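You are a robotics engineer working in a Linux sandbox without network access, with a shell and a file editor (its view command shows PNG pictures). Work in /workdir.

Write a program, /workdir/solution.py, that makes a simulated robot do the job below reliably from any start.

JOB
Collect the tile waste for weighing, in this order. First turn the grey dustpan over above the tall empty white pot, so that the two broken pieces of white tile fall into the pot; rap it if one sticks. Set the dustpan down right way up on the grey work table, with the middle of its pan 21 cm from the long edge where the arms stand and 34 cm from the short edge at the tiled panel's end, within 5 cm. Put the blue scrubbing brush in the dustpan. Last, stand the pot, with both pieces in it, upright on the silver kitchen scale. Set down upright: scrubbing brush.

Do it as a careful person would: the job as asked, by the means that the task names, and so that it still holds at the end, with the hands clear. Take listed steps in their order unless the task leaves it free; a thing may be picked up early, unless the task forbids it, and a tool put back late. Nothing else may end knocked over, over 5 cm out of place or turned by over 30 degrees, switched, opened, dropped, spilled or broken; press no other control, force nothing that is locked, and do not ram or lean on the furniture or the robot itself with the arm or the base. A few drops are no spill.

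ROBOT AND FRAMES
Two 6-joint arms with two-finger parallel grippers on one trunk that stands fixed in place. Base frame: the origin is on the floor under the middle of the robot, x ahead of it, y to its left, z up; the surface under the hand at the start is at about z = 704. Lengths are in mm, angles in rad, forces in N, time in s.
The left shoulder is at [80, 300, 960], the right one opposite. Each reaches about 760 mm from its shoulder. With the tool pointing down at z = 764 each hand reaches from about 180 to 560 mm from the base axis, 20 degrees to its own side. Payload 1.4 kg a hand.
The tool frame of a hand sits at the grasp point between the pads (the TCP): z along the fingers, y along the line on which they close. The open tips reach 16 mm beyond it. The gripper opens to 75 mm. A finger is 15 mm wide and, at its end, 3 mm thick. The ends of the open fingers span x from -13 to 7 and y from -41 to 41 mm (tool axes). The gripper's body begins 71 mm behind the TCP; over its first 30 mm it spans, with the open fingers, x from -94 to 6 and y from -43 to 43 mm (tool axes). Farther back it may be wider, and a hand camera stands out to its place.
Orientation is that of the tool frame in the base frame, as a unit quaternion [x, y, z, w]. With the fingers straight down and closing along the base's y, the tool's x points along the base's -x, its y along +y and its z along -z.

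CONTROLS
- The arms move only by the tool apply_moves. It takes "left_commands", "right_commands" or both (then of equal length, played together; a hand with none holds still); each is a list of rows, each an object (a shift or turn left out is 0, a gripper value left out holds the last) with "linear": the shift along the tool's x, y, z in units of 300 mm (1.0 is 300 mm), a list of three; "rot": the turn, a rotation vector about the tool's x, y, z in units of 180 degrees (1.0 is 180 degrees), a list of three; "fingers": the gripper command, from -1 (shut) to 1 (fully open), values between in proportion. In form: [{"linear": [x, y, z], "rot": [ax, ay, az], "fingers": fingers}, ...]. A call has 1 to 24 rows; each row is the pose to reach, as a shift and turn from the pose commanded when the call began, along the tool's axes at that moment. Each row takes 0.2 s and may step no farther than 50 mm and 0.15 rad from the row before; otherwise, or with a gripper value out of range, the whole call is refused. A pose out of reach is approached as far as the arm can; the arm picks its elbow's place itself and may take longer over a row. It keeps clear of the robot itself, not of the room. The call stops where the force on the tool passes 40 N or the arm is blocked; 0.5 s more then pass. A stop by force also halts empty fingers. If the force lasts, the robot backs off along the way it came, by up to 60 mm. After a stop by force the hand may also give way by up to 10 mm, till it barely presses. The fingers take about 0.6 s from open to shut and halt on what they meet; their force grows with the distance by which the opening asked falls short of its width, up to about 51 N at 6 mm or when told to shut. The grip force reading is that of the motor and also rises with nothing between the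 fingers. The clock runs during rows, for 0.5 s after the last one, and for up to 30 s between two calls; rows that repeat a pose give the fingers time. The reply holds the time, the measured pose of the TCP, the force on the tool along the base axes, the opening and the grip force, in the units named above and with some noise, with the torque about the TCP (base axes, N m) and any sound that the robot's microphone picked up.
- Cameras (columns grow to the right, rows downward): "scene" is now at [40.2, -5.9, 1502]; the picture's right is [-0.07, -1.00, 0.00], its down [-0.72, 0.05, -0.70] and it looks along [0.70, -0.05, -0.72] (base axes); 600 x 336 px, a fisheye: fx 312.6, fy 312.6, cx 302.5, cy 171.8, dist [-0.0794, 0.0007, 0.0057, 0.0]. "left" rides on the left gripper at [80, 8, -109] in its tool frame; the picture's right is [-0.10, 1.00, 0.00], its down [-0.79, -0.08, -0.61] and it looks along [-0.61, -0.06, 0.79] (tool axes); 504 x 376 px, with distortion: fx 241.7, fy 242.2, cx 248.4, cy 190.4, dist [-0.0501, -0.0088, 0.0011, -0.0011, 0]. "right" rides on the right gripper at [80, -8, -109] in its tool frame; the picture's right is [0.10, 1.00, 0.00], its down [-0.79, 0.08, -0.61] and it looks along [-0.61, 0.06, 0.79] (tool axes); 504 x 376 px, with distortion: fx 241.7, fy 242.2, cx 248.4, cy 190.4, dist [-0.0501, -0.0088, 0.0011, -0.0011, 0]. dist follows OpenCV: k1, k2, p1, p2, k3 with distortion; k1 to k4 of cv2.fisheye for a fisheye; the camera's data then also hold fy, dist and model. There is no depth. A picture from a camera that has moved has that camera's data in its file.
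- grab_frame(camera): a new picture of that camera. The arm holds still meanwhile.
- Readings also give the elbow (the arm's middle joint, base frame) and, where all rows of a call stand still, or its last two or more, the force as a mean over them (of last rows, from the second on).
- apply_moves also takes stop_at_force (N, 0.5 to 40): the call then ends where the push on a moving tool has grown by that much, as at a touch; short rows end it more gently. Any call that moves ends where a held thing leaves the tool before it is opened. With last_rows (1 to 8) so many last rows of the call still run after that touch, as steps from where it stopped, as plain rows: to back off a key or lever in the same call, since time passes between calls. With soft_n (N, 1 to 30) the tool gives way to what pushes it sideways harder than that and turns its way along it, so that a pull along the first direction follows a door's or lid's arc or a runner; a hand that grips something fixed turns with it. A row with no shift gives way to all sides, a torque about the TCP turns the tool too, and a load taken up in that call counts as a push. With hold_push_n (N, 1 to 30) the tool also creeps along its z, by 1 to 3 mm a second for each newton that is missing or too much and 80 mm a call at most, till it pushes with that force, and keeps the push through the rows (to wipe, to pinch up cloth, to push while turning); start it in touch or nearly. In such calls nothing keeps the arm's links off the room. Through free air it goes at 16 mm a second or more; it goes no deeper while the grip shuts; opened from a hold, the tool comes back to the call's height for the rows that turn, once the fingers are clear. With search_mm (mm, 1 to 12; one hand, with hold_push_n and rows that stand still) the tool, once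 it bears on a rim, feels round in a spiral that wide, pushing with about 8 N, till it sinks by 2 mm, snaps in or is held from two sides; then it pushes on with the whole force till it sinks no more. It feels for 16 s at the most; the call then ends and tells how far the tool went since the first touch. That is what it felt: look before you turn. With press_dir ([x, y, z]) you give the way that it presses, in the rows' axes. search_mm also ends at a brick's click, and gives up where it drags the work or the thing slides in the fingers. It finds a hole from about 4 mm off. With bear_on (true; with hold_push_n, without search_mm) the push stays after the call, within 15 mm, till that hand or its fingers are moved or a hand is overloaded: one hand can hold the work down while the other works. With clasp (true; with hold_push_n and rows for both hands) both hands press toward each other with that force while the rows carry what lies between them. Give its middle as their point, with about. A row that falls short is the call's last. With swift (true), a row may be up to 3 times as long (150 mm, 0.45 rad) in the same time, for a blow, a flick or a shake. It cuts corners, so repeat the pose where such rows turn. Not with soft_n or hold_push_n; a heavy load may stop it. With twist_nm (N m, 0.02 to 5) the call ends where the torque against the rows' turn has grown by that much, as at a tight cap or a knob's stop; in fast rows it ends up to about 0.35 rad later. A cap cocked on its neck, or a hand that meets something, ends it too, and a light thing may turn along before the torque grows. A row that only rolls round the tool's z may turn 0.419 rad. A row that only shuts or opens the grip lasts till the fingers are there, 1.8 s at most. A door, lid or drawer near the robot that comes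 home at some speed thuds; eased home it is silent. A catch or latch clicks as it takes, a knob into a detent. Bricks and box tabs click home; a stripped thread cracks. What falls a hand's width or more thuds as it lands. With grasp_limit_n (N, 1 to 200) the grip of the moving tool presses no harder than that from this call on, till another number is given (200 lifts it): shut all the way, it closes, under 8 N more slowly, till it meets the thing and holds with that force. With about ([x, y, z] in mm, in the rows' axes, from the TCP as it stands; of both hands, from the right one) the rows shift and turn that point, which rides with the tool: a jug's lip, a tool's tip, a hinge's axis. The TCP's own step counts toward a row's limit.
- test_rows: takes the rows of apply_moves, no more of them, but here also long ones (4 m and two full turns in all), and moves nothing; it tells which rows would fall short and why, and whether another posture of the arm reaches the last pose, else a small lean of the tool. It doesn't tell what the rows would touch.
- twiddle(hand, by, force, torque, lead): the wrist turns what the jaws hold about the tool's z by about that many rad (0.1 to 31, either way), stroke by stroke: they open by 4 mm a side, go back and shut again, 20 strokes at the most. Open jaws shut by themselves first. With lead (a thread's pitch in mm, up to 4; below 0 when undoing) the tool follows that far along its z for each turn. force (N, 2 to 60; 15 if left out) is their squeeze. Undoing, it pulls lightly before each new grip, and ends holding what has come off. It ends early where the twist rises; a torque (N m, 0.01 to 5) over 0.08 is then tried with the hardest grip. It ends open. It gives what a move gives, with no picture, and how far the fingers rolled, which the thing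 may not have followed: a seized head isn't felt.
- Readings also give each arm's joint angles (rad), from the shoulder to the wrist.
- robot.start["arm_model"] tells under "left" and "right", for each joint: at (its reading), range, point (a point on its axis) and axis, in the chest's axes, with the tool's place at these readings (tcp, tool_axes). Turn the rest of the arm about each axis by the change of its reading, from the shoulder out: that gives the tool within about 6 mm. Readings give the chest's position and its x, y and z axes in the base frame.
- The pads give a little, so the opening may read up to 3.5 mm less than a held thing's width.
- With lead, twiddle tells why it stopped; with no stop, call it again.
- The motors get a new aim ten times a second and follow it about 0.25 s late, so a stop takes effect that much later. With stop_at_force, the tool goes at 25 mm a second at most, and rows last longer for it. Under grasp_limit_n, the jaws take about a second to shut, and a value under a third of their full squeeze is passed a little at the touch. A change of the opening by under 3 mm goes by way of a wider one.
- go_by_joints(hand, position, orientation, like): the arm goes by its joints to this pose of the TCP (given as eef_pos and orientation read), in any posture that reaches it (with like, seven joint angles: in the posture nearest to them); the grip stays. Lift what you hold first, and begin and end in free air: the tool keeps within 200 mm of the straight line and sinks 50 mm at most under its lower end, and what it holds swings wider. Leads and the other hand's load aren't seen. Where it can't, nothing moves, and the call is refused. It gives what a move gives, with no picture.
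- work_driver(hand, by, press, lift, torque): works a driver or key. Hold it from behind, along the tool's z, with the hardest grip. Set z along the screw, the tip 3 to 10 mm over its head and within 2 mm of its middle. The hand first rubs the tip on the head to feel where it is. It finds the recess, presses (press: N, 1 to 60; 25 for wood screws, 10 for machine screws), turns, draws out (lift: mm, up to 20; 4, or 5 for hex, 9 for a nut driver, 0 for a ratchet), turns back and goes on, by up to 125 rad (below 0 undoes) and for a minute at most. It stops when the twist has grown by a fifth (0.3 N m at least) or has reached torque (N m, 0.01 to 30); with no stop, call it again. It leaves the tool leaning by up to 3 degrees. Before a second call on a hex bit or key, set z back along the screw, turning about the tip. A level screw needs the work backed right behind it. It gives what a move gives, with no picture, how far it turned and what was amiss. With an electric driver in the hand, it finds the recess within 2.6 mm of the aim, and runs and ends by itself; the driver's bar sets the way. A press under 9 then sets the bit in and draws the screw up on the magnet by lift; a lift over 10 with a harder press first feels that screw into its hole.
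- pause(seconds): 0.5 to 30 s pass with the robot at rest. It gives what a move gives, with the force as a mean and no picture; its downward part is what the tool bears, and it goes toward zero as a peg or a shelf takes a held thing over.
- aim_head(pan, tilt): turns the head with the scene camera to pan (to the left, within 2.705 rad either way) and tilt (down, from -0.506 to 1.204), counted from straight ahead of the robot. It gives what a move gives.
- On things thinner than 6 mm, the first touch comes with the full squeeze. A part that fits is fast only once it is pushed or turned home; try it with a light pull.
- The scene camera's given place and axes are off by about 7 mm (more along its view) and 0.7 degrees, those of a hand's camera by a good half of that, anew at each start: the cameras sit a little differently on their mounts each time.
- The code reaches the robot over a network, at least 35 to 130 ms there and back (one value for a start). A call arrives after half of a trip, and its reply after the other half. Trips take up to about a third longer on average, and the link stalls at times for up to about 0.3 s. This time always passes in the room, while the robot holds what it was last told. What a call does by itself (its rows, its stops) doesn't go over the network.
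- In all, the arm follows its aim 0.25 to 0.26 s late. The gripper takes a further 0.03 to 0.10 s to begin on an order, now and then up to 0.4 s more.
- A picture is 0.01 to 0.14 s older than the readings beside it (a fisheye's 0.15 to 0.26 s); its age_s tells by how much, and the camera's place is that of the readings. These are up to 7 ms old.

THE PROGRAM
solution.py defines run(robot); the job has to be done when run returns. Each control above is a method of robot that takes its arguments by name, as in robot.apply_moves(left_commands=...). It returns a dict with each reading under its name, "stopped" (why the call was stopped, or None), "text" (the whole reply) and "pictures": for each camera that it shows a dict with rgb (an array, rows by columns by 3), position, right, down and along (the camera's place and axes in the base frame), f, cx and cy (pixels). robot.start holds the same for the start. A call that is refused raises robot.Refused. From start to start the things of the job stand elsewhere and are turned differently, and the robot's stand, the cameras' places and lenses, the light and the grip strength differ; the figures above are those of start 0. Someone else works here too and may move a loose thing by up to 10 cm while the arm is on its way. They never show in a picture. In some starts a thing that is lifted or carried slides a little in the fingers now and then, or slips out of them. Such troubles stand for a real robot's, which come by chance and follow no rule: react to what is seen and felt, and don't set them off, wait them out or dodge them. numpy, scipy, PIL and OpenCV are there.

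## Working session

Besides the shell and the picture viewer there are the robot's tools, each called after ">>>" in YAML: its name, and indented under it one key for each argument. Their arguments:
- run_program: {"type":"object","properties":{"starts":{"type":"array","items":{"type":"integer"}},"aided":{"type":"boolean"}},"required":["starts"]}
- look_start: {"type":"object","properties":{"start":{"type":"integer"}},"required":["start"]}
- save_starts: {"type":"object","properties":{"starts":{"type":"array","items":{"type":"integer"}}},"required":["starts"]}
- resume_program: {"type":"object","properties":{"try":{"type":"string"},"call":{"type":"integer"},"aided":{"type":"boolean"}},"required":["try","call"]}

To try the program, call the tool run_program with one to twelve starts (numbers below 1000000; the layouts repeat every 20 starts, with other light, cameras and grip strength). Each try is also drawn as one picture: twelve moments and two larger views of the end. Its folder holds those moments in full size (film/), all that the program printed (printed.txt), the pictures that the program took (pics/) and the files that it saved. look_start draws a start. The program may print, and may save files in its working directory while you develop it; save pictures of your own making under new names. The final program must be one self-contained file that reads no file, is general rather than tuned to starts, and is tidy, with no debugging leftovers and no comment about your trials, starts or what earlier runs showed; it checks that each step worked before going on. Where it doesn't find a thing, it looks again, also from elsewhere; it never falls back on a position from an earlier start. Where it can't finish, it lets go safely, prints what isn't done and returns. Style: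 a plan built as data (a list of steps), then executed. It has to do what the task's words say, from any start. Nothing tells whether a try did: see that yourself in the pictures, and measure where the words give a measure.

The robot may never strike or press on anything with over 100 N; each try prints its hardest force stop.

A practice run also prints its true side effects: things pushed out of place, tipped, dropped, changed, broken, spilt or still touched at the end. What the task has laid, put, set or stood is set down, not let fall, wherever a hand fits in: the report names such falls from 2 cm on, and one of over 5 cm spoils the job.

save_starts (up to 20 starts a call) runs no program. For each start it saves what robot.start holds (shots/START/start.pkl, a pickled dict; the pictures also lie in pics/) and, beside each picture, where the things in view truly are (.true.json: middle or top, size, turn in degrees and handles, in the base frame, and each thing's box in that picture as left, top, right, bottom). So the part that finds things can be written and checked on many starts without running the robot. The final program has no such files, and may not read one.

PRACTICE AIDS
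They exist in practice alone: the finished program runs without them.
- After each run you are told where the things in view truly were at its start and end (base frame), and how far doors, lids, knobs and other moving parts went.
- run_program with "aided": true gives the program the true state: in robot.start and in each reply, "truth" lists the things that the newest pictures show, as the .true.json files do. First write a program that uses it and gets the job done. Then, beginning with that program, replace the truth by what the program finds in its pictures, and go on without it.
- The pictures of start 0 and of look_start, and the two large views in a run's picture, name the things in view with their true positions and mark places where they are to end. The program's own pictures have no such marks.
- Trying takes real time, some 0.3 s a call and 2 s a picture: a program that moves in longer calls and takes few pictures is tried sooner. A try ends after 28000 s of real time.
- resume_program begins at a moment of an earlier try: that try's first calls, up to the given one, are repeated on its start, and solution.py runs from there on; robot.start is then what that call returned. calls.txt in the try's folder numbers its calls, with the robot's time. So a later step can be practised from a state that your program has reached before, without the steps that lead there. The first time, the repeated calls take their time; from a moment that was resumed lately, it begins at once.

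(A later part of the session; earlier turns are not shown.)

View /workdir/pics/potcheck.png

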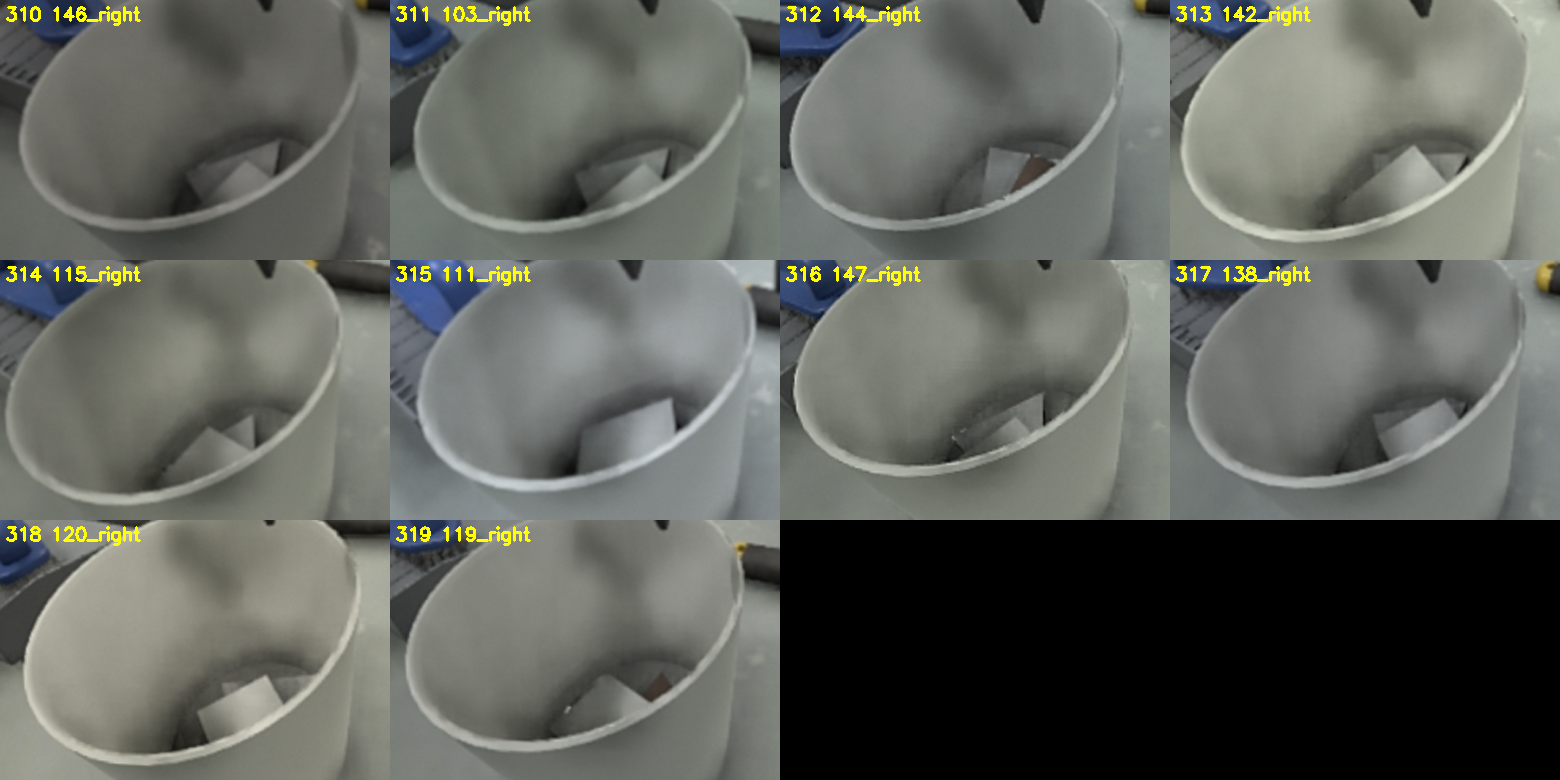

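View /workdir/pics/endcheck.png

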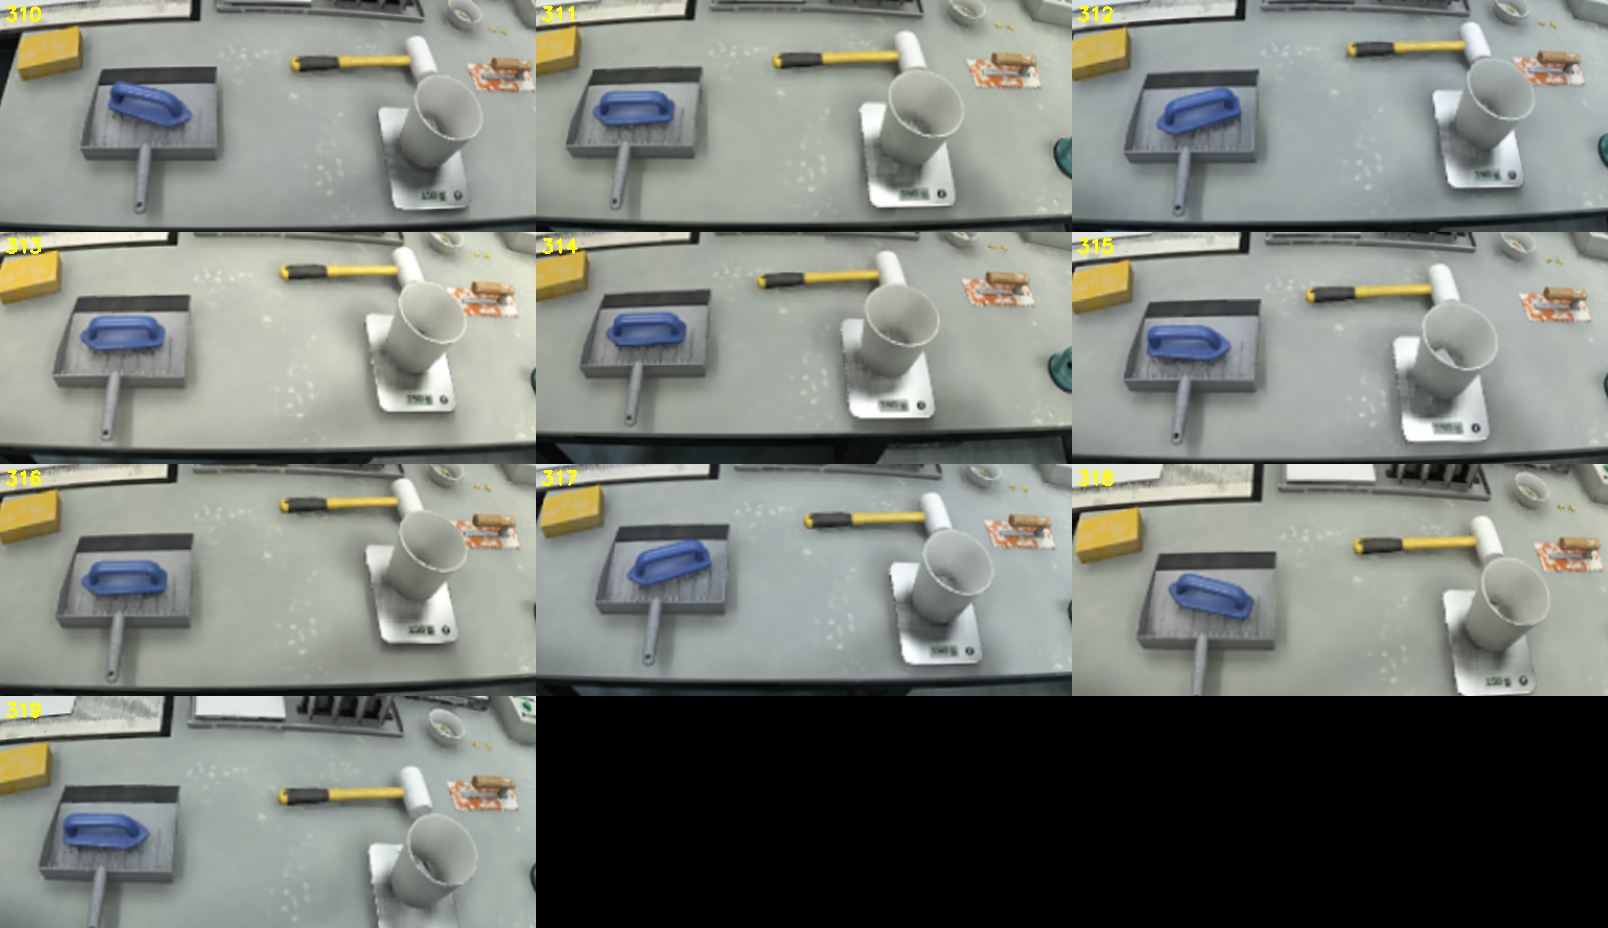

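```bash
cd /workdir && sed -n 1,560p solution.py
```

```text
"""Collect the tile waste for weighing.

Things are found by fitting models of their edges to the pictures: over the whole table with the scene
camera, and at close range with the camera of the hand that takes them. The left hand empties the
dustpan into the pot, sets it down and puts the brush in it; the right hand stands the pot on the scale.
PLAN, at the end, lists the steps, each with the check that tells whether it is done.
"""
import copy
import re
from collections import Counter
from contextlib import suppress
from dataclasses import dataclass
from itertools import product
from typing import Callable

import cv2
import numpy as np
from scipy.spatial import ConvexHull
from scipy.spatial.transform import Rotation

# ---------------------------------------------------------------- frames (mm, degrees)

TABLE_Z = 704.0
SIDE = {"left": 1, "right": -1}
inv, norm = np.linalg.inv, np.linalg.norm


def frame(position=(0, 0, 0), rotation=np.eye(3)):
    pose = np.eye(4)
    pose[:3, :3], pose[:3, 3] = rotation, position
    return pose


def shift(x=0.0, y=0.0, z=0.0):
    return frame((x, y, z))


def turn(yaw=0.0, pitch=0.0, roll=0.0):
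    return frame(rotation=Rotation.from_euler("ZYX", [yaw, pitch, roll], degrees=True).as_matrix())


def on_table(x, y, yaw=0.0):
    return shift(x, y, TABLE_Z) @ turn(yaw)


def place(pose, points):
    return np.asarray(points, float) @ pose[:3, :3].T + pose[:3, 3]


def twisted(pose, twist):
    """The pose shifted and turned (rad) about its own origin, along the base axes."""
    return frame(pose[:3, 3] + twist[:3], Rotation.from_rotvec(twist[3:]).as_matrix() @ pose[:3, :3])


def twist_between(start, end):
    return np.r_[end[:3, 3] - start[:3, 3], Rotation.from_matrix(end[:3, :3] @ start[:3, :3].T).as_rotvec()]


def yaw_of(pose):
    return np.degrees(np.arctan2(pose[1, 0], pose[0, 0]))


def tilt_of(pose):
    return np.degrees(np.arccos(np.clip(pose[2, 2], -1, 1)))


def apart(a, b):
    """Distance and angle between two poses."""
    angle = Rotation.from_matrix(a[:3, :3].T @ b[:3, :3]).magnitude()
    return norm(a[:3, 3] - b[:3, 3]), np.degrees(angle)


def route(poses, mm, degrees):
    """The way through the poses, in steps of at most so many mm and degrees."""
    path = poses[:1]
    for start, end in zip(poses, poses[1:]):
        count = max(1, int(np.ceil(np.max(np.divide(apart(start, end), (mm, degrees))))))
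        step = twist_between(start, end) / count
        path += [twisted(start, step * (k + 1)) for k in range(count)]
    return path


def unit(vectors):
    return vectors / (norm(vectors, axis=-1, keepdims=True) + 1e-9)


def box(xs, ys, zs):
    return np.array([(x, y, z) for x in xs for y in ys for z in zs], float)


def ring(radius, z, count=36):
    a = np.linspace(0, 2 * np.pi, count + 1)
    return np.c_[radius * np.cos(a), radius * np.sin(a), np.full(count + 1, z)]


def shell(points):
    """The triangles of the convex hull."""
    return points[ConvexHull(points).simplices]


def fan(polygon):
    return np.array([(polygon[0], a, b) for a, b in zip(polygon[1:], polygon[2:])], float)


def along(polyline, step):
    """Evenly spaced points on a polyline, and its direction at each."""
    polyline = np.asarray(polyline, float)
    legs = np.diff(polyline, axis=0)
    ends = np.cumsum(norm(legs, axis=1))
    count = max(1, round(ends[-1] / step))
    at = (np.arange(count) + 0.5) * ends[-1] / count
    leg = np.searchsorted(ends, at)
    tangents = unit(legs[leg])
    return polyline[leg + 1] - tangents * (ends[leg] - at)[:, None], tangents


def hidden(eye, points, triangles, slack=4.0):
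    """Which points lie behind one of the triangles, seen from the eye."""
    if not len(triangles):
        return np.zeros(len(points), bool)
    a, b, c = np.moveaxis(triangles - eye, 1, 0)
    rays = points - eye
    weights = np.stack([rays @ np.cross(b, c).T, rays @ np.cross(c, a).T, rays @ np.cross(a, b).T])
    weights /= np.einsum("ij,ij->i", a, np.cross(b, c)) + 1e-9
    beyond = weights.sum(0) > 1 + slack / norm(rays, axis=1)[:, None]
    return ((weights >= 0).all(0) & beyond).any(1)


# ---------------------------------------------------------------- shapes of the things

class Shape:
    """A thing in its own frame: its creases, the convex parts that give its outline, its walls.

    A crease is a polyline with a sign: +1 if it is brighter to its left, -1 if darker, 0 if unknown.
    """

    def __init__(self, creases=(), parts=(), walls=(), blue=False, screen=()):
        self.creases, self.parts, self.blue, self.screen = creases, parts, blue, screen
        self.walls = np.concatenate(walls) if len(walls) else np.zeros((0, 3, 3))

    def edges(self, eye, step):
        """Points on the edges seen from the eye, their directions and their signs."""
        found = []
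        for line, sign in self.creases:
            points, tangents = along(line, step)
            found.append(np.c_[points, tangents, np.full(len(points), sign)][~hidden(eye, points, self.walls)])
        if self.parts:
            ahead = unit(self.parts[0].mean(0) - eye)
            across = unit(np.cross(ahead, np.eye(3)[np.abs(ahead).argmin()]))
            axes = np.c_[across, np.cross(across, ahead)]

            def flat(points):
                return (points - eye) @ axes / np.maximum((points - eye) @ ahead, 5)[:, None]

            hulls = [ConvexHull(flat(part)) for part in self.parts]
            for part, hull in zip(self.parts, hulls):
                points, tangents = along(part[np.r_[hull.vertices, hull.vertices[0]]], step)
                free = ~hidden(eye, points, self.screen)
                for other in hulls:
                    if other is not hull:
                        free &= (flat(points) @ other.equations[:, :2].T + other.equations[:, 2]).max(1) > 0
                found.append(np.c_[points, tangents, np.full(len(points), int(self.blue))][free])
        found = np.concatenate(found)
        return found[:, :3], found[:, 3:6], found[:, 6]


def dustpan_shape():
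    """Origin under the middle of the pan, x toward the lip."""
    back, lip, half, high = -80, 133, 122, 46
    sides = [[(back, y, 0), (back, y, high), (-25, y, high - 1), (lip, y, 1)] for y in (half, -half)]
    rear = box([back], [half, -half], [0, high])[[0, 1, 3, 2]]
    floor = box([back, lip], [half, -half], [1])[[0, 1, 3, 2]]
    handle = np.r_[box([back], [-10, 10], [37, 50]), box([-205], [-10, 10], [46, 60])]
    lines = [side + side[:1] for side in sides] + [rear[[1, 2]], rear[[0, 3]], floor[[2, 3]]]
    lines += [[(95, half - 3, 5), (95, 3 - half, 5)]]
    return Shape([(line, 0) for line in lines], [handle], [fan(w) for w in sides + [rear, floor]] + [shell(handle)])


def pot_shape():
    """Origin under its middle; the rim shows as a bright ring."""
    top, bottom = ring(POT_RADIUS, POT_HEIGHT), ring(54, 2)
    walls = [fan([top[i], top[i + 1], bottom[i + 1], bottom[i]]) for i in range(36)]
    return Shape([(top, 1), (ring(POT_RADIUS - 3.5, POT_HEIGHT), -1)], [np.r_[top, bottom]], walls)


def brush_shape():
    """Its blue parts; origin under its middle, x toward the pointed end."""
    plan = [(-81.5, 14), (-78, 21), (-70, 24), (20, 30), (40, 31), (60, 22), (75, 7.5), (81.5, 1)]
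    back = np.array([(x, y * s, z) for x, y in plan for s in (1, -1) for z in (26, 34.5)], float)

    def section(x, z, lean):
        a = np.linspace(0, 2 * np.pi, 12, endpoint=False)
        return place(shift(x, 0, z) @ turn(0, lean), np.c_[0 * a, 11.8 * np.cos(a), 8.6 * np.sin(a)])

    loop = [section(*s) for s in [(-68, 34, 90), (-65.5, 60, 90), (-61, 70, 135), (-51, 74.5, 0),
                                  (31, 74.5, 0), (41, 70, 45), (45.5, 60, 90), (48, 34, 90)]]
    parts = [back] + [np.concatenate(loop[i:j]) for i, j in ((0, 3), (2, 6), (5, 8))]
    bristles, bulk = back * (0.92, 0.95, 3) - (0, 0, 78), back * (1.1, 1.25, 4) - (0, 0, 104)
    return Shape(parts=parts, walls=[shell(part) for part in parts + [bulk]], blue=True, screen=shell(bristles))


def scale_shape():
    """Origin under its middle, x away from the display."""
    corner = ring(14, SCALE_HEIGHT, 12)
    quarters = [corner[3 * i:3 * i + 4] + (96 * x, 71 * y, 0) for i, (x, y) in enumerate([(1, 1), (-1, 1), (-1, -1), (1, -1)])]
    body = box([-114, 114], [-89, 89], [0, SCALE_HEIGHT])
    return Shape([(np.concatenate(quarters + [quarters[0][:1]]), 1)], walls=[shell(body)])


POT_RADIUS, POT_HEIGHT, SCALE_HEIGHT = 67.0, 130.0, 18.0
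SHAPES = {"dustpan": dustpan_shape(), "pot": pot_shape(), "brush": brush_shape(), "scale": scale_shape(),
          "table": Shape([([(330, 0, 0), (0, 0, 0), (0, -900, 0)], 1)])}


# ---------------------------------------------------------------- seeing

CELL = 2.0


class View:
    """One picture with its camera, and the triangles of whatever is known to stand in its way."""

    def __init__(self, picture, blockers=()):
        axes = Rotation.from_matrix(np.c_[picture["right"], picture["down"], picture["along"]])
        self.eye, self.axes = np.array(picture["position"], float), axes.as_matrix()
        self.focal = np.array([picture["f"], picture.get("fy", picture["f"])])
        self.centre = np.array([picture["cx"], picture["cy"]])
        self.dist, self.fisheye = np.array(picture["dist"], float), picture["model"] == "fisheye"
        self.blockers = np.reshape(blockers, (-1, 3, 3))
        self.rgb = np.asarray(picture["rgb"], np.float32)
        red, green, blue = np.moveaxis(100 * np.log(cv2.GaussianBlur(self.rgb, (0, 0), 0.7) + 12), 2, 0)
        self.tones = np.dstack([(red + green + blue) / 3, red - green, blue - green])
        self.blueness = np.clip(np.minimum(blue - green, blue - red - 10), 0, 60)[..., None]

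    def project(self, points):
        x, y, z = np.moveaxis((points - self.eye) @ self.axes, -1, 0)
        k = self.dist
        if self.fisheye:
            r = np.hypot(x, y) + 1e-9
            angle = np.arctan2(r, z)
            gain = angle * np.polyval(np.r_[k[::-1], 1], angle ** 2) / r
            u, v = x * gain, y * gain
        else:
            x, y = x / np.maximum(z, 1e-3), y / np.maximum(z, 1e-3)
            r2 = np.minimum(x * x + y * y, 3.0)
            gain = np.polyval([k[4], k[1], k[0], 1], r2)
            u = x * gain + 2 * k[2] * x * y + k[3] * (r2 + 2 * x * x)
            v = y * gain + 2 * k[3] * x * y + k[2] * (r2 + 2 * y * y)
        return np.stack([u, v], -1) * self.focal + self.centre

    def shows(self, points):
        pixels = self.project(points)
        inside = ((pixels > 2) & (pixels < np.array(self.rgb.shape[1::-1]) - 3)).all(-1)
        return inside & ~hidden(self.eye, points, self.blockers, 0)

    def share(self, shape, pose):
        """How much of the shape's edges would be in sight there; 0 if too little to go by."""
        seen = self.shows(place(pose, shape.edges(place(inv(pose), self.eye), 12)[0]))
        return seen.mean() * (seen.sum() >= 16)

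    def behind(self, shape, pose):
        """The same picture, with one more thing in the way."""
        view = copy.copy(self)
        view.blockers = np.concatenate([self.blockers, place(pose, shape.walls)])
        return view

    def sample(self, image, pixels):
        pixels = pixels.astype(np.float32)
        out = cv2.remap(image, pixels[..., 0], pixels[..., 1], cv2.INTER_LINEAR, borderMode=cv2.BORDER_REPLICATE)
        return out.reshape(pixels.shape[:2] + (-1,))

    def slopes(self, shape):
        image = self.blueness if shape.blue else self.tones
        return [cv2.Sobel(image, cv2.CV_32F, *order, scale=1 / 8) for order in ((1, 0), (0, 1))]


def edge_strength(slope_u, slope_v, normal, sign):
    """How much like an edge with this normal and sign the picture is, in percent a pixel."""
    across = slope_u * normal[..., :1] + slope_v * normal[..., 1:]
    lengthwise = slope_u * normal[..., 1:] - slope_v * normal[..., :1]
    strength = np.where(sign == 0, norm(across, axis=-1), sign * across[..., 0])
    return np.maximum(strength - 0.7 * norm(lengthwise, axis=-1), 0)


def merit(strength, shape):
    return strength ** 2 / (strength ** 2 + (4.0 if shape.blue else 1.5) ** 2)


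def left_of(directions):
    """Normals to the left of directions in a picture, whose rows run downward."""
    return unit(directions[..., ::-1] * (1, -1))


def candidates(view, shape, xs, ys, yaws, count=4):
    """The likeliest poses of a thing that stands on the table, by trying all places and turns."""
    cell, pad, bins = 4, 60 if shape is not SHAPES["table"] else 240, 24
    rows, cols = (np.arange(lo - pad * cell, hi + pad * cell, cell) for lo, hi in (xs, ys))
    size = len(rows) - 2 * pad, len(cols) - 2 * pad
    grid = np.stack(np.meshgrid(rows, cols, [TABLE_Z], indexing="ij"), -1)[:, :, 0]
    slopes, levels, maps = view.slopes(shape), {}, {}

    def response(level, heading, sign):
        if level not in levels:
            pixels = view.project(grid + (0, 0, level))
            levels[level] = [view.sample(s, pixels) for s in slopes] + list(np.gradient(pixels, axis=(0, 1)))
        if (level, heading, sign) not in maps:
            slope_u, slope_v, by_x, by_y = levels[level]
            angle = 2 * np.pi * heading / bins
            normal = left_of(by_x * np.cos(angle) + by_y * np.sin(angle))
            score = merit(edge_strength(slope_u, slope_v, normal, sign), shape).astype(np.float32)
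            maps[level, heading, sign] = cv2.blur(cv2.dilate(score, np.ones((3, 3))), (3, 3))
        return maps[level, heading, sign]

    best, best_yaw = np.zeros(size), np.zeros(size)
    for yaw in yaws:
        pose = on_table(np.mean(xs), np.mean(ys), yaw)
        points, tangents, signs = shape.edges(place(inv(pose), view.eye), 14)
        level = np.abs(tangents[:, 2]) < 0.5
        points, tangents = place(turn(yaw), points[level]), place(turn(yaw), tangents[level])
        total = np.zeros(size, np.float32)
        for (x, y, z), tangent, sign in zip(points, tangents, signs[level]):
            heading = round(np.arctan2(tangent[1], tangent[0]) / (2 * np.pi) * bins) % (bins if sign else bins // 2)
            i, j = pad + round(x / cell), pad + round(y / cell)
            total += response(15 * round(z / 15), heading, sign)[i:i + size[0], j:j + size[1]]
        total /= len(points)
        best_yaw[total > best] = yaw
        best = np.maximum(best, total)
    peaks = np.argwhere(best == cv2.dilate(best, np.ones((7, 7))))
    peaks = peaks[np.argsort(-best[tuple(peaks.T)])[:count]]
    return [on_table(rows[i + pad], cols[j + pad], best_yaw[i, j]) for i, j in peaks]


def doubt(pose, mm=(0, 0, 0), degrees=(0, 0, 0), pivot=None):
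    """The covariance of a pose that may be off by so much, turning about the pivot."""
    lever = np.zeros(3) if pivot is None else pose[:3, 3] - pivot
    moves = np.diag(np.r_[np.broadcast_to(mm, 3), np.radians(np.broadcast_to(degrees, 3))])
    moves[3:, :3] = np.cross(moves[3:, 3:], lever)
    return moves.T @ moves


def fit(view, shape, guess, covariance):
    """The pose near the guess at which the shape's edges lie best on the picture's, and how well (0 to 1)."""
    rng = np.random.default_rng(0)
    root = np.linalg.cholesky(covariance + doubt(guess, 0.1, 0.02))
    slopes, state, quality = view.slopes(shape), np.zeros(6), 0.0
    for spread in (1.0, 0.35, 0.12):
        pose = twisted(guess, root @ state)
        step = np.clip(norm(view.eye - pose[:3, 3]) / 60, 4, 7)
        local, tangents, signs = shape.edges(place(inv(pose), view.eye), step)
        seen = view.shows(place(pose, local))
        if seen.sum() < 20:
            return pose, 0.0
        local, tangents, signs = local[seen], tangents[seen], signs[seen]
        pixels = view.project(place(pose, local))
        normals = left_of(view.project(place(pose, local + tangents)) - pixels)
        nudged = [view.project(place(twisted(guess, root @ (state + 0.01 * e)), local)) for e in np.eye(6)]
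        jacobian = np.array([((p - pixels) * normals).sum(1) / 0.01 for p in nudged])

        reach = np.clip(3 * spread * norm(jacobian, axis=0).max(), 5, 70)
        offsets = np.arange(-reach, reach, 0.5)
        strip = pixels[:, None] + offsets[:, None] * normals[:, None]
        runs = [np.mean([view.sample(s, strip + k * left_of(normals)[:, None]) for k in (-1.5, 0, 1.5)], 0) for s in slopes]
        strength = edge_strength(*runs, normals[:, None], signs[:, None]).astype(np.float32)
        ridges = merit(strength, shape) * (strength >= cv2.dilate(strength, np.ones((1, 5))))
        tops = np.argsort(-ridges, axis=1)[:, :10]
        heights, gaps = np.take_along_axis(ridges, tops, 1)[..., None], (offsets - offsets[tops][..., None]) ** 2

        crowd = spread * rng.standard_normal((1500, 6)) * 1.2
        for _ in range(9):
            blur = np.maximum(0.3 * (crowd @ jacobian).std(0), 1.0)[:, None, None]
            profiles = (heights * np.exp(-gaps / (2 * blur ** 2))).max(1)
            index = np.clip(np.rint((crowd @ jacobian + reach) * 2), 0, len(offsets) - 1).astype(int)
            match = profiles[np.arange(len(local)), index].mean(1)
            order = np.argsort(-(match - 0.006 * ((state + crowd) ** 2).sum(1)))[:75]
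            elite, quality = crowd[order], match[order[0]]
            a, b, c = elite[rng.integers(len(elite), size=(3, 900))]
            crowd = np.r_[elite, a + 0.6 * (b - c)]
        state = state + elite[:10].mean(0)
    return twisted(guess, root @ state), quality


def floor_tones(view, floor, xs, ys):
    """Points a tile's thickness over a flat floor, in its frame, and how light and how warm each looks (NaN if hidden)."""
    grid = np.stack(np.meshgrid(np.arange(*xs, CELL), np.arange(*ys, CELL), [9], indexing="ij"), -1)[:, :, 0]
    points = place(floor, grid)
    clear = cv2.erode(np.array([view.shows(row) for row in points], np.uint8), np.ones((5, 5))) > 0
    if not clear.any():
        raise Mishap("the view is blocked")
    light, red, blue = np.where(clear, np.moveaxis(view.sample(view.tones, view.project(points)), 2, 0), np.nan)
    return grid, light - np.nanpercentile(light, 70), red - blue - np.nanmedian(red - blue)


def patches(grid, marked, least):
    """The marked patches of at least so many square mm."""
    count, labels = cv2.connectedComponents(cv2.morphologyEx(np.uint8(marked), cv2.MORPH_OPEN, np.ones((7, 7))))
    return [patch for patch in (grid[labels == k] for k in range(1, count)) if len(patch) * CELL ** 2 > least]


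def pieces_in(view, pan):
    """The middles of the pieces in the pan, in its frame, the foremost first; they are white on top, brown beneath."""
    grid, light, warmth = floor_tones(view.behind(SHAPES["dustpan"], pan), pan, (-72, 128), (-116, 117))
    found = patches(grid, (light > 13) | (warmth > 25), 700)
    return [patch.mean(0) for patch in sorted(found, key=lambda patch: -patch[:, 0].max())]


def new_pieces_on(table, before, after):
    """The white or brown patches that have turned up on the table between two views."""
    (grid, old, _), (_, light, warmth) = (floor_tones(view, table, (10, 480), (-900, -10)) for view in (before, after))
    white, brown = light - np.fmax(old, 0) > 12, (light - np.fmin(old, 0) < -20) & (warmth > 12)
    return patches(grid, white | brown, 1500)


# ---------------------------------------------------------------- the arms

DOWN = turn(0, 180)
SAG = 15
JOINT_LOW = np.array([-2.58, -1.536, 0.24, -1.536, -1.536, -2.059])
JOINT_HIGH = np.array([2.58, 2.059, 3.054, 1.536, 1.536, 2.059])


class Mishap(Exception):
    """Something went wrong that a new look and a new try may mend."""


def from_shoulder(hand, position):
    return position[:3] - (60, 300 * SIDE[hand], 960)


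def bearing(hand, pose):
    x, y, _ = from_shoulder(hand, pose[:3, 3])
    return np.degrees(np.arctan2(y, x))


def ease(hand, pose):
    """How far the joints stay from their limits (rad), or the arm from its full length (dm); below 0 if out of reach."""
    upper, fore, wrist = 264.0, 252.2, 74.0
    x, y, z = from_shoulder(hand, place(pose, (-43.5, 0, -166.6)))
    swing = np.arctan2(y, x)
    tool_x, _, tool_z = (turn(-np.degrees(swing)) @ pose)[:3, :3].T
    dip = np.arctan2(tool_z[0], tool_z[2]) % (2 * np.pi)
    out, up = np.hypot(x, y) - 20 - wrist * np.sin(dip), z - wrist * np.cos(dip)
    stretch = (out ** 2 + up ** 2 - upper ** 2 - fore ** 2) / (2 * upper * fore)
    slack = (upper + fore - np.hypot(out, up)) / 100
    if abs(stretch) > 1:
        return min(slack, 0)
    bend = np.arccos(stretch)
    lift = np.arctan2(out, up) - np.arctan2(fore * np.sin(bend), upper + fore * stretch)
    unrolled = np.array([np.cos(dip), 0, -np.sin(dip)])
    roll = np.arctan2(np.cross(unrolled, tool_x) @ tool_z, unrolled @ tool_x)
    joints = np.array([swing, lift, bend + 0.24, dip - lift - bend - 0.24, np.arcsin(tool_z[1]), roll])
    return min(slack, *(joints - JOINT_LOW), *(JOINT_HIGH - joints))


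def reachable(hand, pose):
    """The pose, with the tool leaning outward as far as the arm's length demands."""
    axis = turn(bearing(hand, pose))[:3, 1]
    options = []
    for lean in range(0, 31, 2):
        leaning = twisted(pose, np.r_[0, 0, 0, -np.radians(lean) * axis])
        options.append((min(0.25, ease(hand, shift(z=SAG) @ leaning)) - 0.025 * lean, leaning))
    return max(options, key=lambda option: option[0])[1]


class Arm:
    """One arm. Its joints are soft, so every move is counted from where the tool is read to be.

    While it holds a load, `grasp` is the tool's pose in the load's frame, `bias` the twist from where
    the scene camera has the tool to where the readings have it, and `release` the opening that lets go.
    """

    def __init__(self, robot, hand, readings):
        self.robot, self.hand, self.readings = robot, hand, readings
        self.load, self.grasp, self.bias, self.release = None, np.eye(4), np.zeros(6), 75

    @property
    def tool(self):
        rotation = Rotation.from_quat(self.readings[self.hand + "_orientation"]).as_matrix()
        return frame(self.readings[self.hand + "_eef_pos"], rotation)

    @property
    def opening(self):
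        return self.readings[self.hand + "_gripper_width"]

    @property
    def load_pose(self):
        return twisted(self.tool, -self.bias) @ inv(self.grasp)

    def walls(self):
        """Triangles around the arm and its hand, a little oversize."""
        inner = self.opening / 2 - 4
        fingers = [np.r_[box([-15, 10], [s * inner, s * (inner + 11)], [20]),
                         box([-94, 12], [s * inner, s * (inner + 33)], [-71])] for s in (1, -1)]
        hand = [place(self.tool, part) for part in fingers + [box([-96, 12], [-52, 52], [-68, -200])]]
        shoulder, elbow = np.array([80, 300 * SIDE[self.hand], 960]), np.array(self.readings[self.hand + "_elbow"])
        wrist, block = place(self.tool, (-43.5, 0, -200)), box(*[(-48, 48)] * 3)
        limbs = [np.r_[a + block, b + block] for a, b in ((shoulder, elbow), (elbow, wrist))]
        return np.concatenate([shell(part) for part in hand + limbs])

    def send(self, rows, **options):
        """Play the rows; returns how many of them are done with."""
        try:
            reply = self.robot.apply_moves(**{self.hand + "_commands": rows}, **options)
        except self.robot.Refused as refusal:
            raise Mishap(f"a move was refused ({refusal})")
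        self.readings.update(reply)
        if self.load and self.opening < THINGS[self.load].widths[0]:
            name, self.load = self.load, None
            raise Mishap(f"the {name} left the fingers")
        if reply["stopped"]:
            if "left the tool" not in reply["stopped"]:
                raise Mishap(f"the {self.hand} arm was stopped: {reply['stopped']}")
            return 1
        short = re.search(r"as far as the arm can: rows? (\d+)", reply["text"])
        return int(short.group(1)) if short else len(rows)

    def move(self, *poses, mm=30.0, degrees=6.0, retries=3, **options):
        """Go through the poses, by at most so many mm and degrees a row."""
        path = route([self.tool, *poses], mm, degrees)
        while len(path) > 1:
            twists = [twist_between(np.eye(4), inv(path[0]) @ pose) for pose in path[1:25]]
            done = self.send([{"linear": list(t[:3] / 300), "rot": list(t[3:] / np.pi)} for t in twists], **options)
            path = path[done:]
            if done < len(twists):
                ahead = [pose for pose in path[1:] if ease(self.hand, pose) > 0.1]
                if ahead and not retries:
                    raise Mishap(f"the {self.hand} arm cannot follow its way")
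                return ahead and self.move(*ahead, mm=mm, degrees=degrees, retries=retries - 1, **options)

    def settle(self, pose, mm=2.5, degrees=1.2, tries=3):
        """Take out what the tool still trails the pose."""
        for _ in range(tries):
            if np.all(np.less(apart(self.tool, pose), (mm, degrees))):
                return
            self.move(pose, mm=15, degrees=3.5)

    def fingers(self, opening):
        self.send([{"fingers": opening / 37.5 - 1}] * 2)

    def rap(self):
        """A few sharp strokes, to jolt loose what sticks to the load."""
        stroke = self.tool[:3, :3].T @ (-0.08, 0, 0.04)
        self.send([{"linear": list(stroke * k)} for k in (1, 0, 0) * 3], swift=True)

    def tool_for(self, load_pose):
        return twisted(load_pose @ self.grasp, self.bias)

    def carry(self, *load_poses, **pace):
        self.move(*map(self.tool_for, load_poses), **pace)

    def touch_down(self, load_pose):
        """Lower the load until the tool sinks no more, and ease off."""
        self.carry(shift(z=-5) @ load_pose, mm=10, degrees=3)
        for _ in range(6):
            before = self.tool
            self.move(shift(z=-9) @ before, mm=9)
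            if before[2, 3] - self.tool[2, 3] < 3:
                break
        self.move(shift(z=6) @ self.tool)

    def set_down(self, load_pose):
```

```bash
cd /workdir && sed -n 561,860p solution.py
```

```text
        self.touch_down(load_pose)
        thing, self.load = THINGS[self.load], None
        self.fingers(self.release)
        self.move(shift(z=thing.clearance) @ self.tool, mm=20)

    def gateway(self):
        return shift(340, 430 * SIDE[self.hand], 950) @ turn(25 * SIDE[self.hand], -30) @ DOWN

    def look_out(self):
        """Hold the hand's camera high over its half of the table."""
        self.move(self.gateway(), shift(320, 210 * SIDE[self.hand], 1040) @ turn(0, -12) @ DOWN, mm=45, degrees=8)

    def park(self):
        """Rise and swing aside, out of the scene camera's view of the table."""
        aside = shift(230, 580 * SIDE[self.hand], 980) @ turn(60 * SIDE[self.hand], -30) @ DOWN
        if apart(self.tool, aside)[0] > 60:
            rise = shift(z=np.clip(900 - self.tool[2, 3], 0, None)) @ self.tool
            self.move(reachable(self.hand, rise), self.gateway(), aside, mm=45, degrees=8)


# ---------------------------------------------------------------- the work place

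@dataclass
class Thing:
    xs: tuple                 # where on the table to look for it
    ys: tuple
    yaws: range
    sure: float               # the least quality of a true fit in the scene camera
    sure_near: float = 0.0    # and in a hand's camera
    widths: tuple = ()        # what the fingers read when they hold it
    opening: float = 0.0      # of the fingers, on the way to it and from it
    clearance: float = 0.0    # the rise that takes the fingers clear of it
    alike: tuple = ()         # turns after which it looks much the same from afar


THINGS = {
    "table": Thing((160, 440), (380, 700), range(-20, 21, 2), 0.6),
    "dustpan": Thing((330, 720), (-250, 480), range(-180, 180, 6), 0.58, 0.6, (1.2, 7), 44, 65),
    "brush": Thing((240, 720), (-100, 640), range(-180, 180, 10), 0.36, 0.4, (12, 34), 66, 60, (180,)),
    "pot": Thing((300, 720), (-620, 300), range(1), 0.4, 0.42, (1.5, 9), 48, 75),
    "scale": Thing((260, 680), (-620, 100), range(-90, 90, 6), 0.55),
}
# On its bristles, with one end up on a wall, level on top of walls, on its side:
# the height of its middle, its pitch, its roll, and how much better it must fit to be believed.
BRUSH_LIES = [(50, 0, 0, 0), (77, 22, 0, 0.1), (77, -22, 0, 0.1), (98, 0, 0, 0.2), (24, -5, 106, 0.11), (24, -5, -106, 0.11)]
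HEAD_AIM = {"pan": 0.0, "tilt": 1.1}


class Places(dict):
    """The poses of the things that have been found, as the scene camera has them."""

    def __missing__(self, name):
        raise Mishap(f"the {name} is not to be seen")


class Job:
    """The robot and what it has found out."""

    def __init__(self, robot):
        self.robot, self.readings = robot, dict(robot.aim_head(**HEAD_AIM))
        self.left, self.right = self.arms = [Arm(robot, hand, self.readings) for hand in SIDE]
        self.poses, self.eye_error, self.table_views = Places(), None, []
        self.pieces, self.turns, self.emptied, self.pot_brought = [], 0, False, False

    def look(self, camera):
        picture = self.robot.grab_frame(camera=camera)["pictures"][camera]
        view = View(picture, np.concatenate([arm.walls() for arm in self.arms]))
        if camera == "scene":
            view.eye[2] -= self.eye_error or 0
        return view

    def find(self, view, name):
        """The pose of a thing anywhere on the table, or None."""
        thing, shape, fits = THINGS[name], SHAPES[name], []
        guesses = candidates(view, shape, thing.xs, thing.ys, thing.yaws)
        guesses += [guesses[0] @ turn(yaw) for yaw in thing.alike]
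        if name in self.poses and stands(self.poses[name]):
            guesses.append(grounded(self.poses[name]))
        for guess in guesses:
            covariance = doubt(guess, (6, 6, 2), (0.4, 0.4, 3)) + (0 if view.fisheye else doubt(guess, 12, 3, view.eye))
            pose, quality = fit(view, shape, guess, covariance)
            fits.append((quality * min(1, view.share(shape, pose) / 0.45), pose))
        quality, pose = max(fits, key=lambda f: f[0])
        if name == "brush" and view.fisheye and quality > 0.2:
            score, lying = max(brush_lies(view, pose), key=lambda f: f[0])
            if score > max(quality, thing.sure) and not stands(lying):
                return lying
        return upright(pose) if quality > (thing.sure if view.fisheye else 0.58) else None

    def search(self, name):
        """Look for a thing from elsewhere: with the head turned, then with each hand's camera."""
        for pan in (0.4, -0.4):
            self.robot.aim_head(pan=pan, tilt=0.85)
            pose = self.find(self.look("scene"), name)
            self.robot.aim_head(**HEAD_AIM)
            if pose is not None:
                return pose
        for arm in self.arms if THINGS[name].sure_near else ():
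            arm.look_out()
            pose = self.find(self.look(arm.hand), name)
            arm.park()
            if pose is not None:
                return on_table(*pose[:2, 3], yaw_of(pose))
        return None

    def survey(self):
        """Swing both arms aside and find everything anew."""
        self.right.park()
        self.left.park()
        view = self.look("scene")
        if self.eye_error is None:
            pan = self.find(view, "dustpan")
            if pan is not None:
                self.eye_error = fit(view, SHAPES["dustpan"], pan, doubt(pan, 12, (0.6, 0.6, 2)))[0][2, 3] - TABLE_Z
                view.eye[2] -= self.eye_error
        bare = view
        for name in THINGS:
            if name == "table" and name in self.poses:
                continue
            pose = self.find(bare if name == "scale" else view, name)
            pose = self.search(name) if pose is None else pose
            if pose is None:
                self.poses.pop(name, None)
            else:
                self.poses[name], bare = pose, bare.behind(SHAPES[name], pose)
        self.table_views[1:] = [bare]
        return view

    def review(self):
        """See how the job stands."""
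        if self.left.load == "dustpan":
            view, pan = self.sight_load(self.left), self.left.load_pose
        else:
            view, pan = self.survey(), self.poses["dustpan"]
        if not self.emptied:
            self.pieces = pieces_in(view, pan)
            self.emptied = self.turns > 0 and not self.pieces

    def pick(self, arm, name, grasp, stations, opening=None):
        """Close in through the stations, looking at each, and take hold; all poses are in the thing's frame."""
        thing, seen = THINGS[name], self.poses[name]
        arm.release = opening or thing.opening
        arm.fingers(arm.release)
        first = seen @ stations[0]
        arm.move(arm.gateway(), reachable(arm.hand, shift(z=max(0, 860 - first[2, 3])) @ first), mm=45, degrees=8)
        mm, degrees = (14, 14, 8), 3.0
        for station in stations + [grasp]:
            for _ in range(4):
                target = reachable(arm.hand, righted(seen, grasp) @ station)
                arm.move(target, mm=20)
                arm.settle(target, tries=3 if station is grasp else 1)
                covariance = doubt(seen, mm, (0, 0, degrees)) + doubt(seen, 0, degrees, arm.tool[:3, 3])
                pose = unspun(name, fit_near(self.look(arm.hand), name, seen, covariance), seen)
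                off = apart(seen @ grasp, pose @ grasp)[0]
                seen, (mm, degrees) = pose, (5, 1.5) if station is stations[0] else (4, 0.8)
                if off < (5 if station is grasp else 25):
                    break
        arm.fingers(0)
        if not thing.widths[0] < arm.opening < thing.widths[1]:
            raise Mishap(f"the fingers missed the {name}")
        arm.load, arm.grasp = name, inv(righted(seen, grasp)) @ arm.tool
        arm.bias = twist_between(self.poses[name] @ arm.grasp, arm.tool)

    def sight_load(self, arm):
        """See with the scene camera where the load truly is."""
        view, shape, guess = self.look("scene"), SHAPES[arm.load], arm.load_pose
        if view.share(shape, guess) < 0.2:
            return view
        for mm, degrees in ((9, 3.5), (16, 9)):
            pose, quality = fit(view, shape, guess, doubt(guess, (mm, mm, 0.6 * mm), degrees, arm.tool[:3, 3]))
            if quality > THINGS[arm.load].sure:
                arm.bias = twist_between(unspun(arm.load, pose, guess) @ arm.grasp, arm.tool)
                return view
        raise Mishap(f"the {arm.load} has shifted in the fingers")

    def aim(self, arm, target):
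        """See where the load is, and whether the thing it is bound for still stands where it stood."""
        view = self.sight_load(arm).behind(SHAPES[arm.load], arm.load_pose)
        shape, guess = SHAPES[target], self.poses[target]
        if view.share(shape, guess) > 0.3:
            pose, quality = fit(view, shape, guess, doubt(guess, (8, 8, 1), (0.3, 0.3, 1)))
            if quality < THINGS[target].sure:
                pose = self.find(view, target)
            if pose is None or apart(pose, guess)[0] > 130:
                raise Mishap(f"the {target} is not where it was")
            self.poses[target] = upright(pose)

    def aim_near(self, arm, target):
        """See with the hand's camera how the load lies in the fingers, and where the thing beneath it is."""
        view, tool = self.look(arm.hand), arm.tool
        guess = tool @ inv(arm.grasp)
        load = fit_near(view, arm.load, guess, doubt(guess, 5, 4, tool[:3, 3]))
        guess = tool @ inv(twisted(tool, -arm.bias)) @ self.poses[target]
        pose = fit_near(view.behind(SHAPES[arm.load], load), target, guess, doubt(guess, (22, 22, 14), 4.5, tool[:3, 3]))
        arm.grasp, arm.bias = inv(load) @ tool, twist_between(self.poses[target] @ inv(pose) @ tool, tool)

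    def let_go(self):
        """Put back what the hands hold, and take them clear."""
        for arm in self.arms:
            if arm.load:
                home = self.poses[arm.load]
                height = np.clip(arm.load_pose[2, 3] - home[2, 3], 25, POT_HEIGHT + 70)
                arm.carry(shift(z=height) @ home, shift(z=25) @ home, mm=20, degrees=5)
                arm.set_down(home)
            elif arm.opening < 40:
                arm.fingers(45)
            arm.park()


def fit_near(view, name, guess, covariance):
    """A thing's pose by a hand's camera; if it fits but poorly, it may lean or lie the other way round."""
    pose, quality = fit(view, SHAPES[name], guess, covariance)
    wider = covariance + doubt(guess, 4, 10, place(guess, (0, 0, 40)))
    for yaw in (0, *THINGS[name].alike):
        if quality < 0.6:
            other, better = fit(view, SHAPES[name], guess @ turn(yaw), wider)
            if better > max(quality + 0.1, 0.55):
                pose, quality = other @ turn(-yaw), better
    if quality < THINGS[name].sure_near:
        raise Mishap(f"the {name} is not where it was")
    return pose


def brush_lies(view, seen):
    """Scores and poses of the brush for the ways it may lie along the line of sight to where it was seen."""
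    middle, fits = place(seen, (0, 0, 50)), []
    sight = (view.eye - middle) / (view.eye - middle)[2]
    for yaw, (height, pitch, roll, handicap) in product((0, 180), BRUSH_LIES):
        pivot = middle + sight * (TABLE_Z + height - middle[2])
        guess = shift(*pivot) @ turn(yaw_of(seen) + yaw, pitch, roll) @ shift(z=-50)
        covariance = doubt(guess, (9, 9, 2), (1, 1, 11), pivot)
        if pitch and not roll:
            covariance += doubt(guess, 0, (3.5, 3.5, 0), place(guess, (75 * np.sign(pitch), 0, 0)))
        pose, quality = fit(view, SHAPES["brush"], guess, covariance)
        fits.append((quality - handicap, pose))
    return fits


def stands(pose):
    return tilt_of(pose) < 12 and pose[2, 3] < TABLE_Z + 25


def upright(pose):
    return shift(*pose[:3, 3]) @ turn(yaw_of(pose))


def grounded(pose):
    """At the height of the table or of the scale, whichever is nearer."""
    return shift(z=SCALE_HEIGHT * (pose[2, 3] > TABLE_Z + SCALE_HEIGHT / 2)) @ on_table(*pose[:2, 3], yaw_of(pose))


def righted(pose, grasp):
    """A thing that leans to one side is taken as the closing fingers will set it right, about the grasp."""
    yaw, pitch, roll = Rotation.from_matrix(pose[:3, :3]).as_euler("ZYX", degrees=True)
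    if not 12 < abs(roll) < 75:
        return pose
    return shift(*place(pose, grasp[:3, 3])) @ turn(yaw, pitch) @ shift(*-grasp[:3, 3])


def unspun(name, pose, guess):
    """The pot looks alike from all sides, so it keeps the turn it was given."""
    return pose @ turn(yaw_of(inv(pose) @ guess)) if name == "pot" else pose


# ---------------------------------------------------------------- the steps

PAN_GRASP = shift(-31, 121, 23) @ turn(0, -42) @ DOWN
PAN_STATIONS = [shift(-69, -61, 92) @ PAN_GRASP, shift(-14, 0, 57) @ PAN_GRASP]
POUR_RANGE = 590


@dataclass
class Tip:
    """A pose of the dustpan over the pot."""
    angles: tuple             # yaw from the arm's bearing, pitch, roll
    height: float             # of the pan's lowest corner above the rim
    pace: float               # degrees a row on the way there
    sighted: bool = False     # checked by the scene camera before going on

    def pose(self, job, spout, lift=0):
        """With this point of the pan over the pot's middle, turned aside as far as the arm's reach demands."""
        pot, (yaw, pitch, roll) = job.poses["pot"], self.angles
        options = []
        for aside in range(-16, 17, 4):
            for steeper in range(-9, 10, 3) if pitch > 15 and roll else [0]:
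                pan = turn(bearing("left", pot) + yaw + aside, pitch + steeper, roll) @ inv(shift(*spout))
                low = place(pan, SHAPES["dustpan"].walls)[..., 2].min()
                pan = shift(*pot[:3, 3]) @ shift(z=POT_HEIGHT + self.height + lift - low) @ pan
                strain = 0.15 * np.exp(-10 * ease("left", shift(z=SAG) @ job.left.tool_for(pan)))
                options.append((strain + 0.004 * abs(aside) + 0.008 * abs(steeper), pan))
        return min(options, key=lambda option: option[0])[1]


# What lies on the lip slides off as the pan tilts. What the lip's ridge holds back gathers at the
# right wall and topples from there as the pan turns over; the wall is kept level, or it would slide.
TILT = [Tip((15, 1, 0), 38, 5, True), Tip((15, 12, 0), 28, 3, True), Tip((15, 30, 0), 16, 1.2), Tip((10, 12, 0), 35, 3)]
GATHER = [Tip((2, 10, 30), 40, 3), Tip((-8, 10, 52), 40, 3, True)]
TURN_OVER = [Tip((-11, 8, 72), 36, 3, True), Tip((-13, 7, 88), 30, 2.5, True), Tip((-14, 7, 97), 24, 1.5),
             Tip((-14, 8, 104), 30, 1), Tip((-6, 22, 108), 36, 2), Tip((4, 35, 116), 36, 2)]
```

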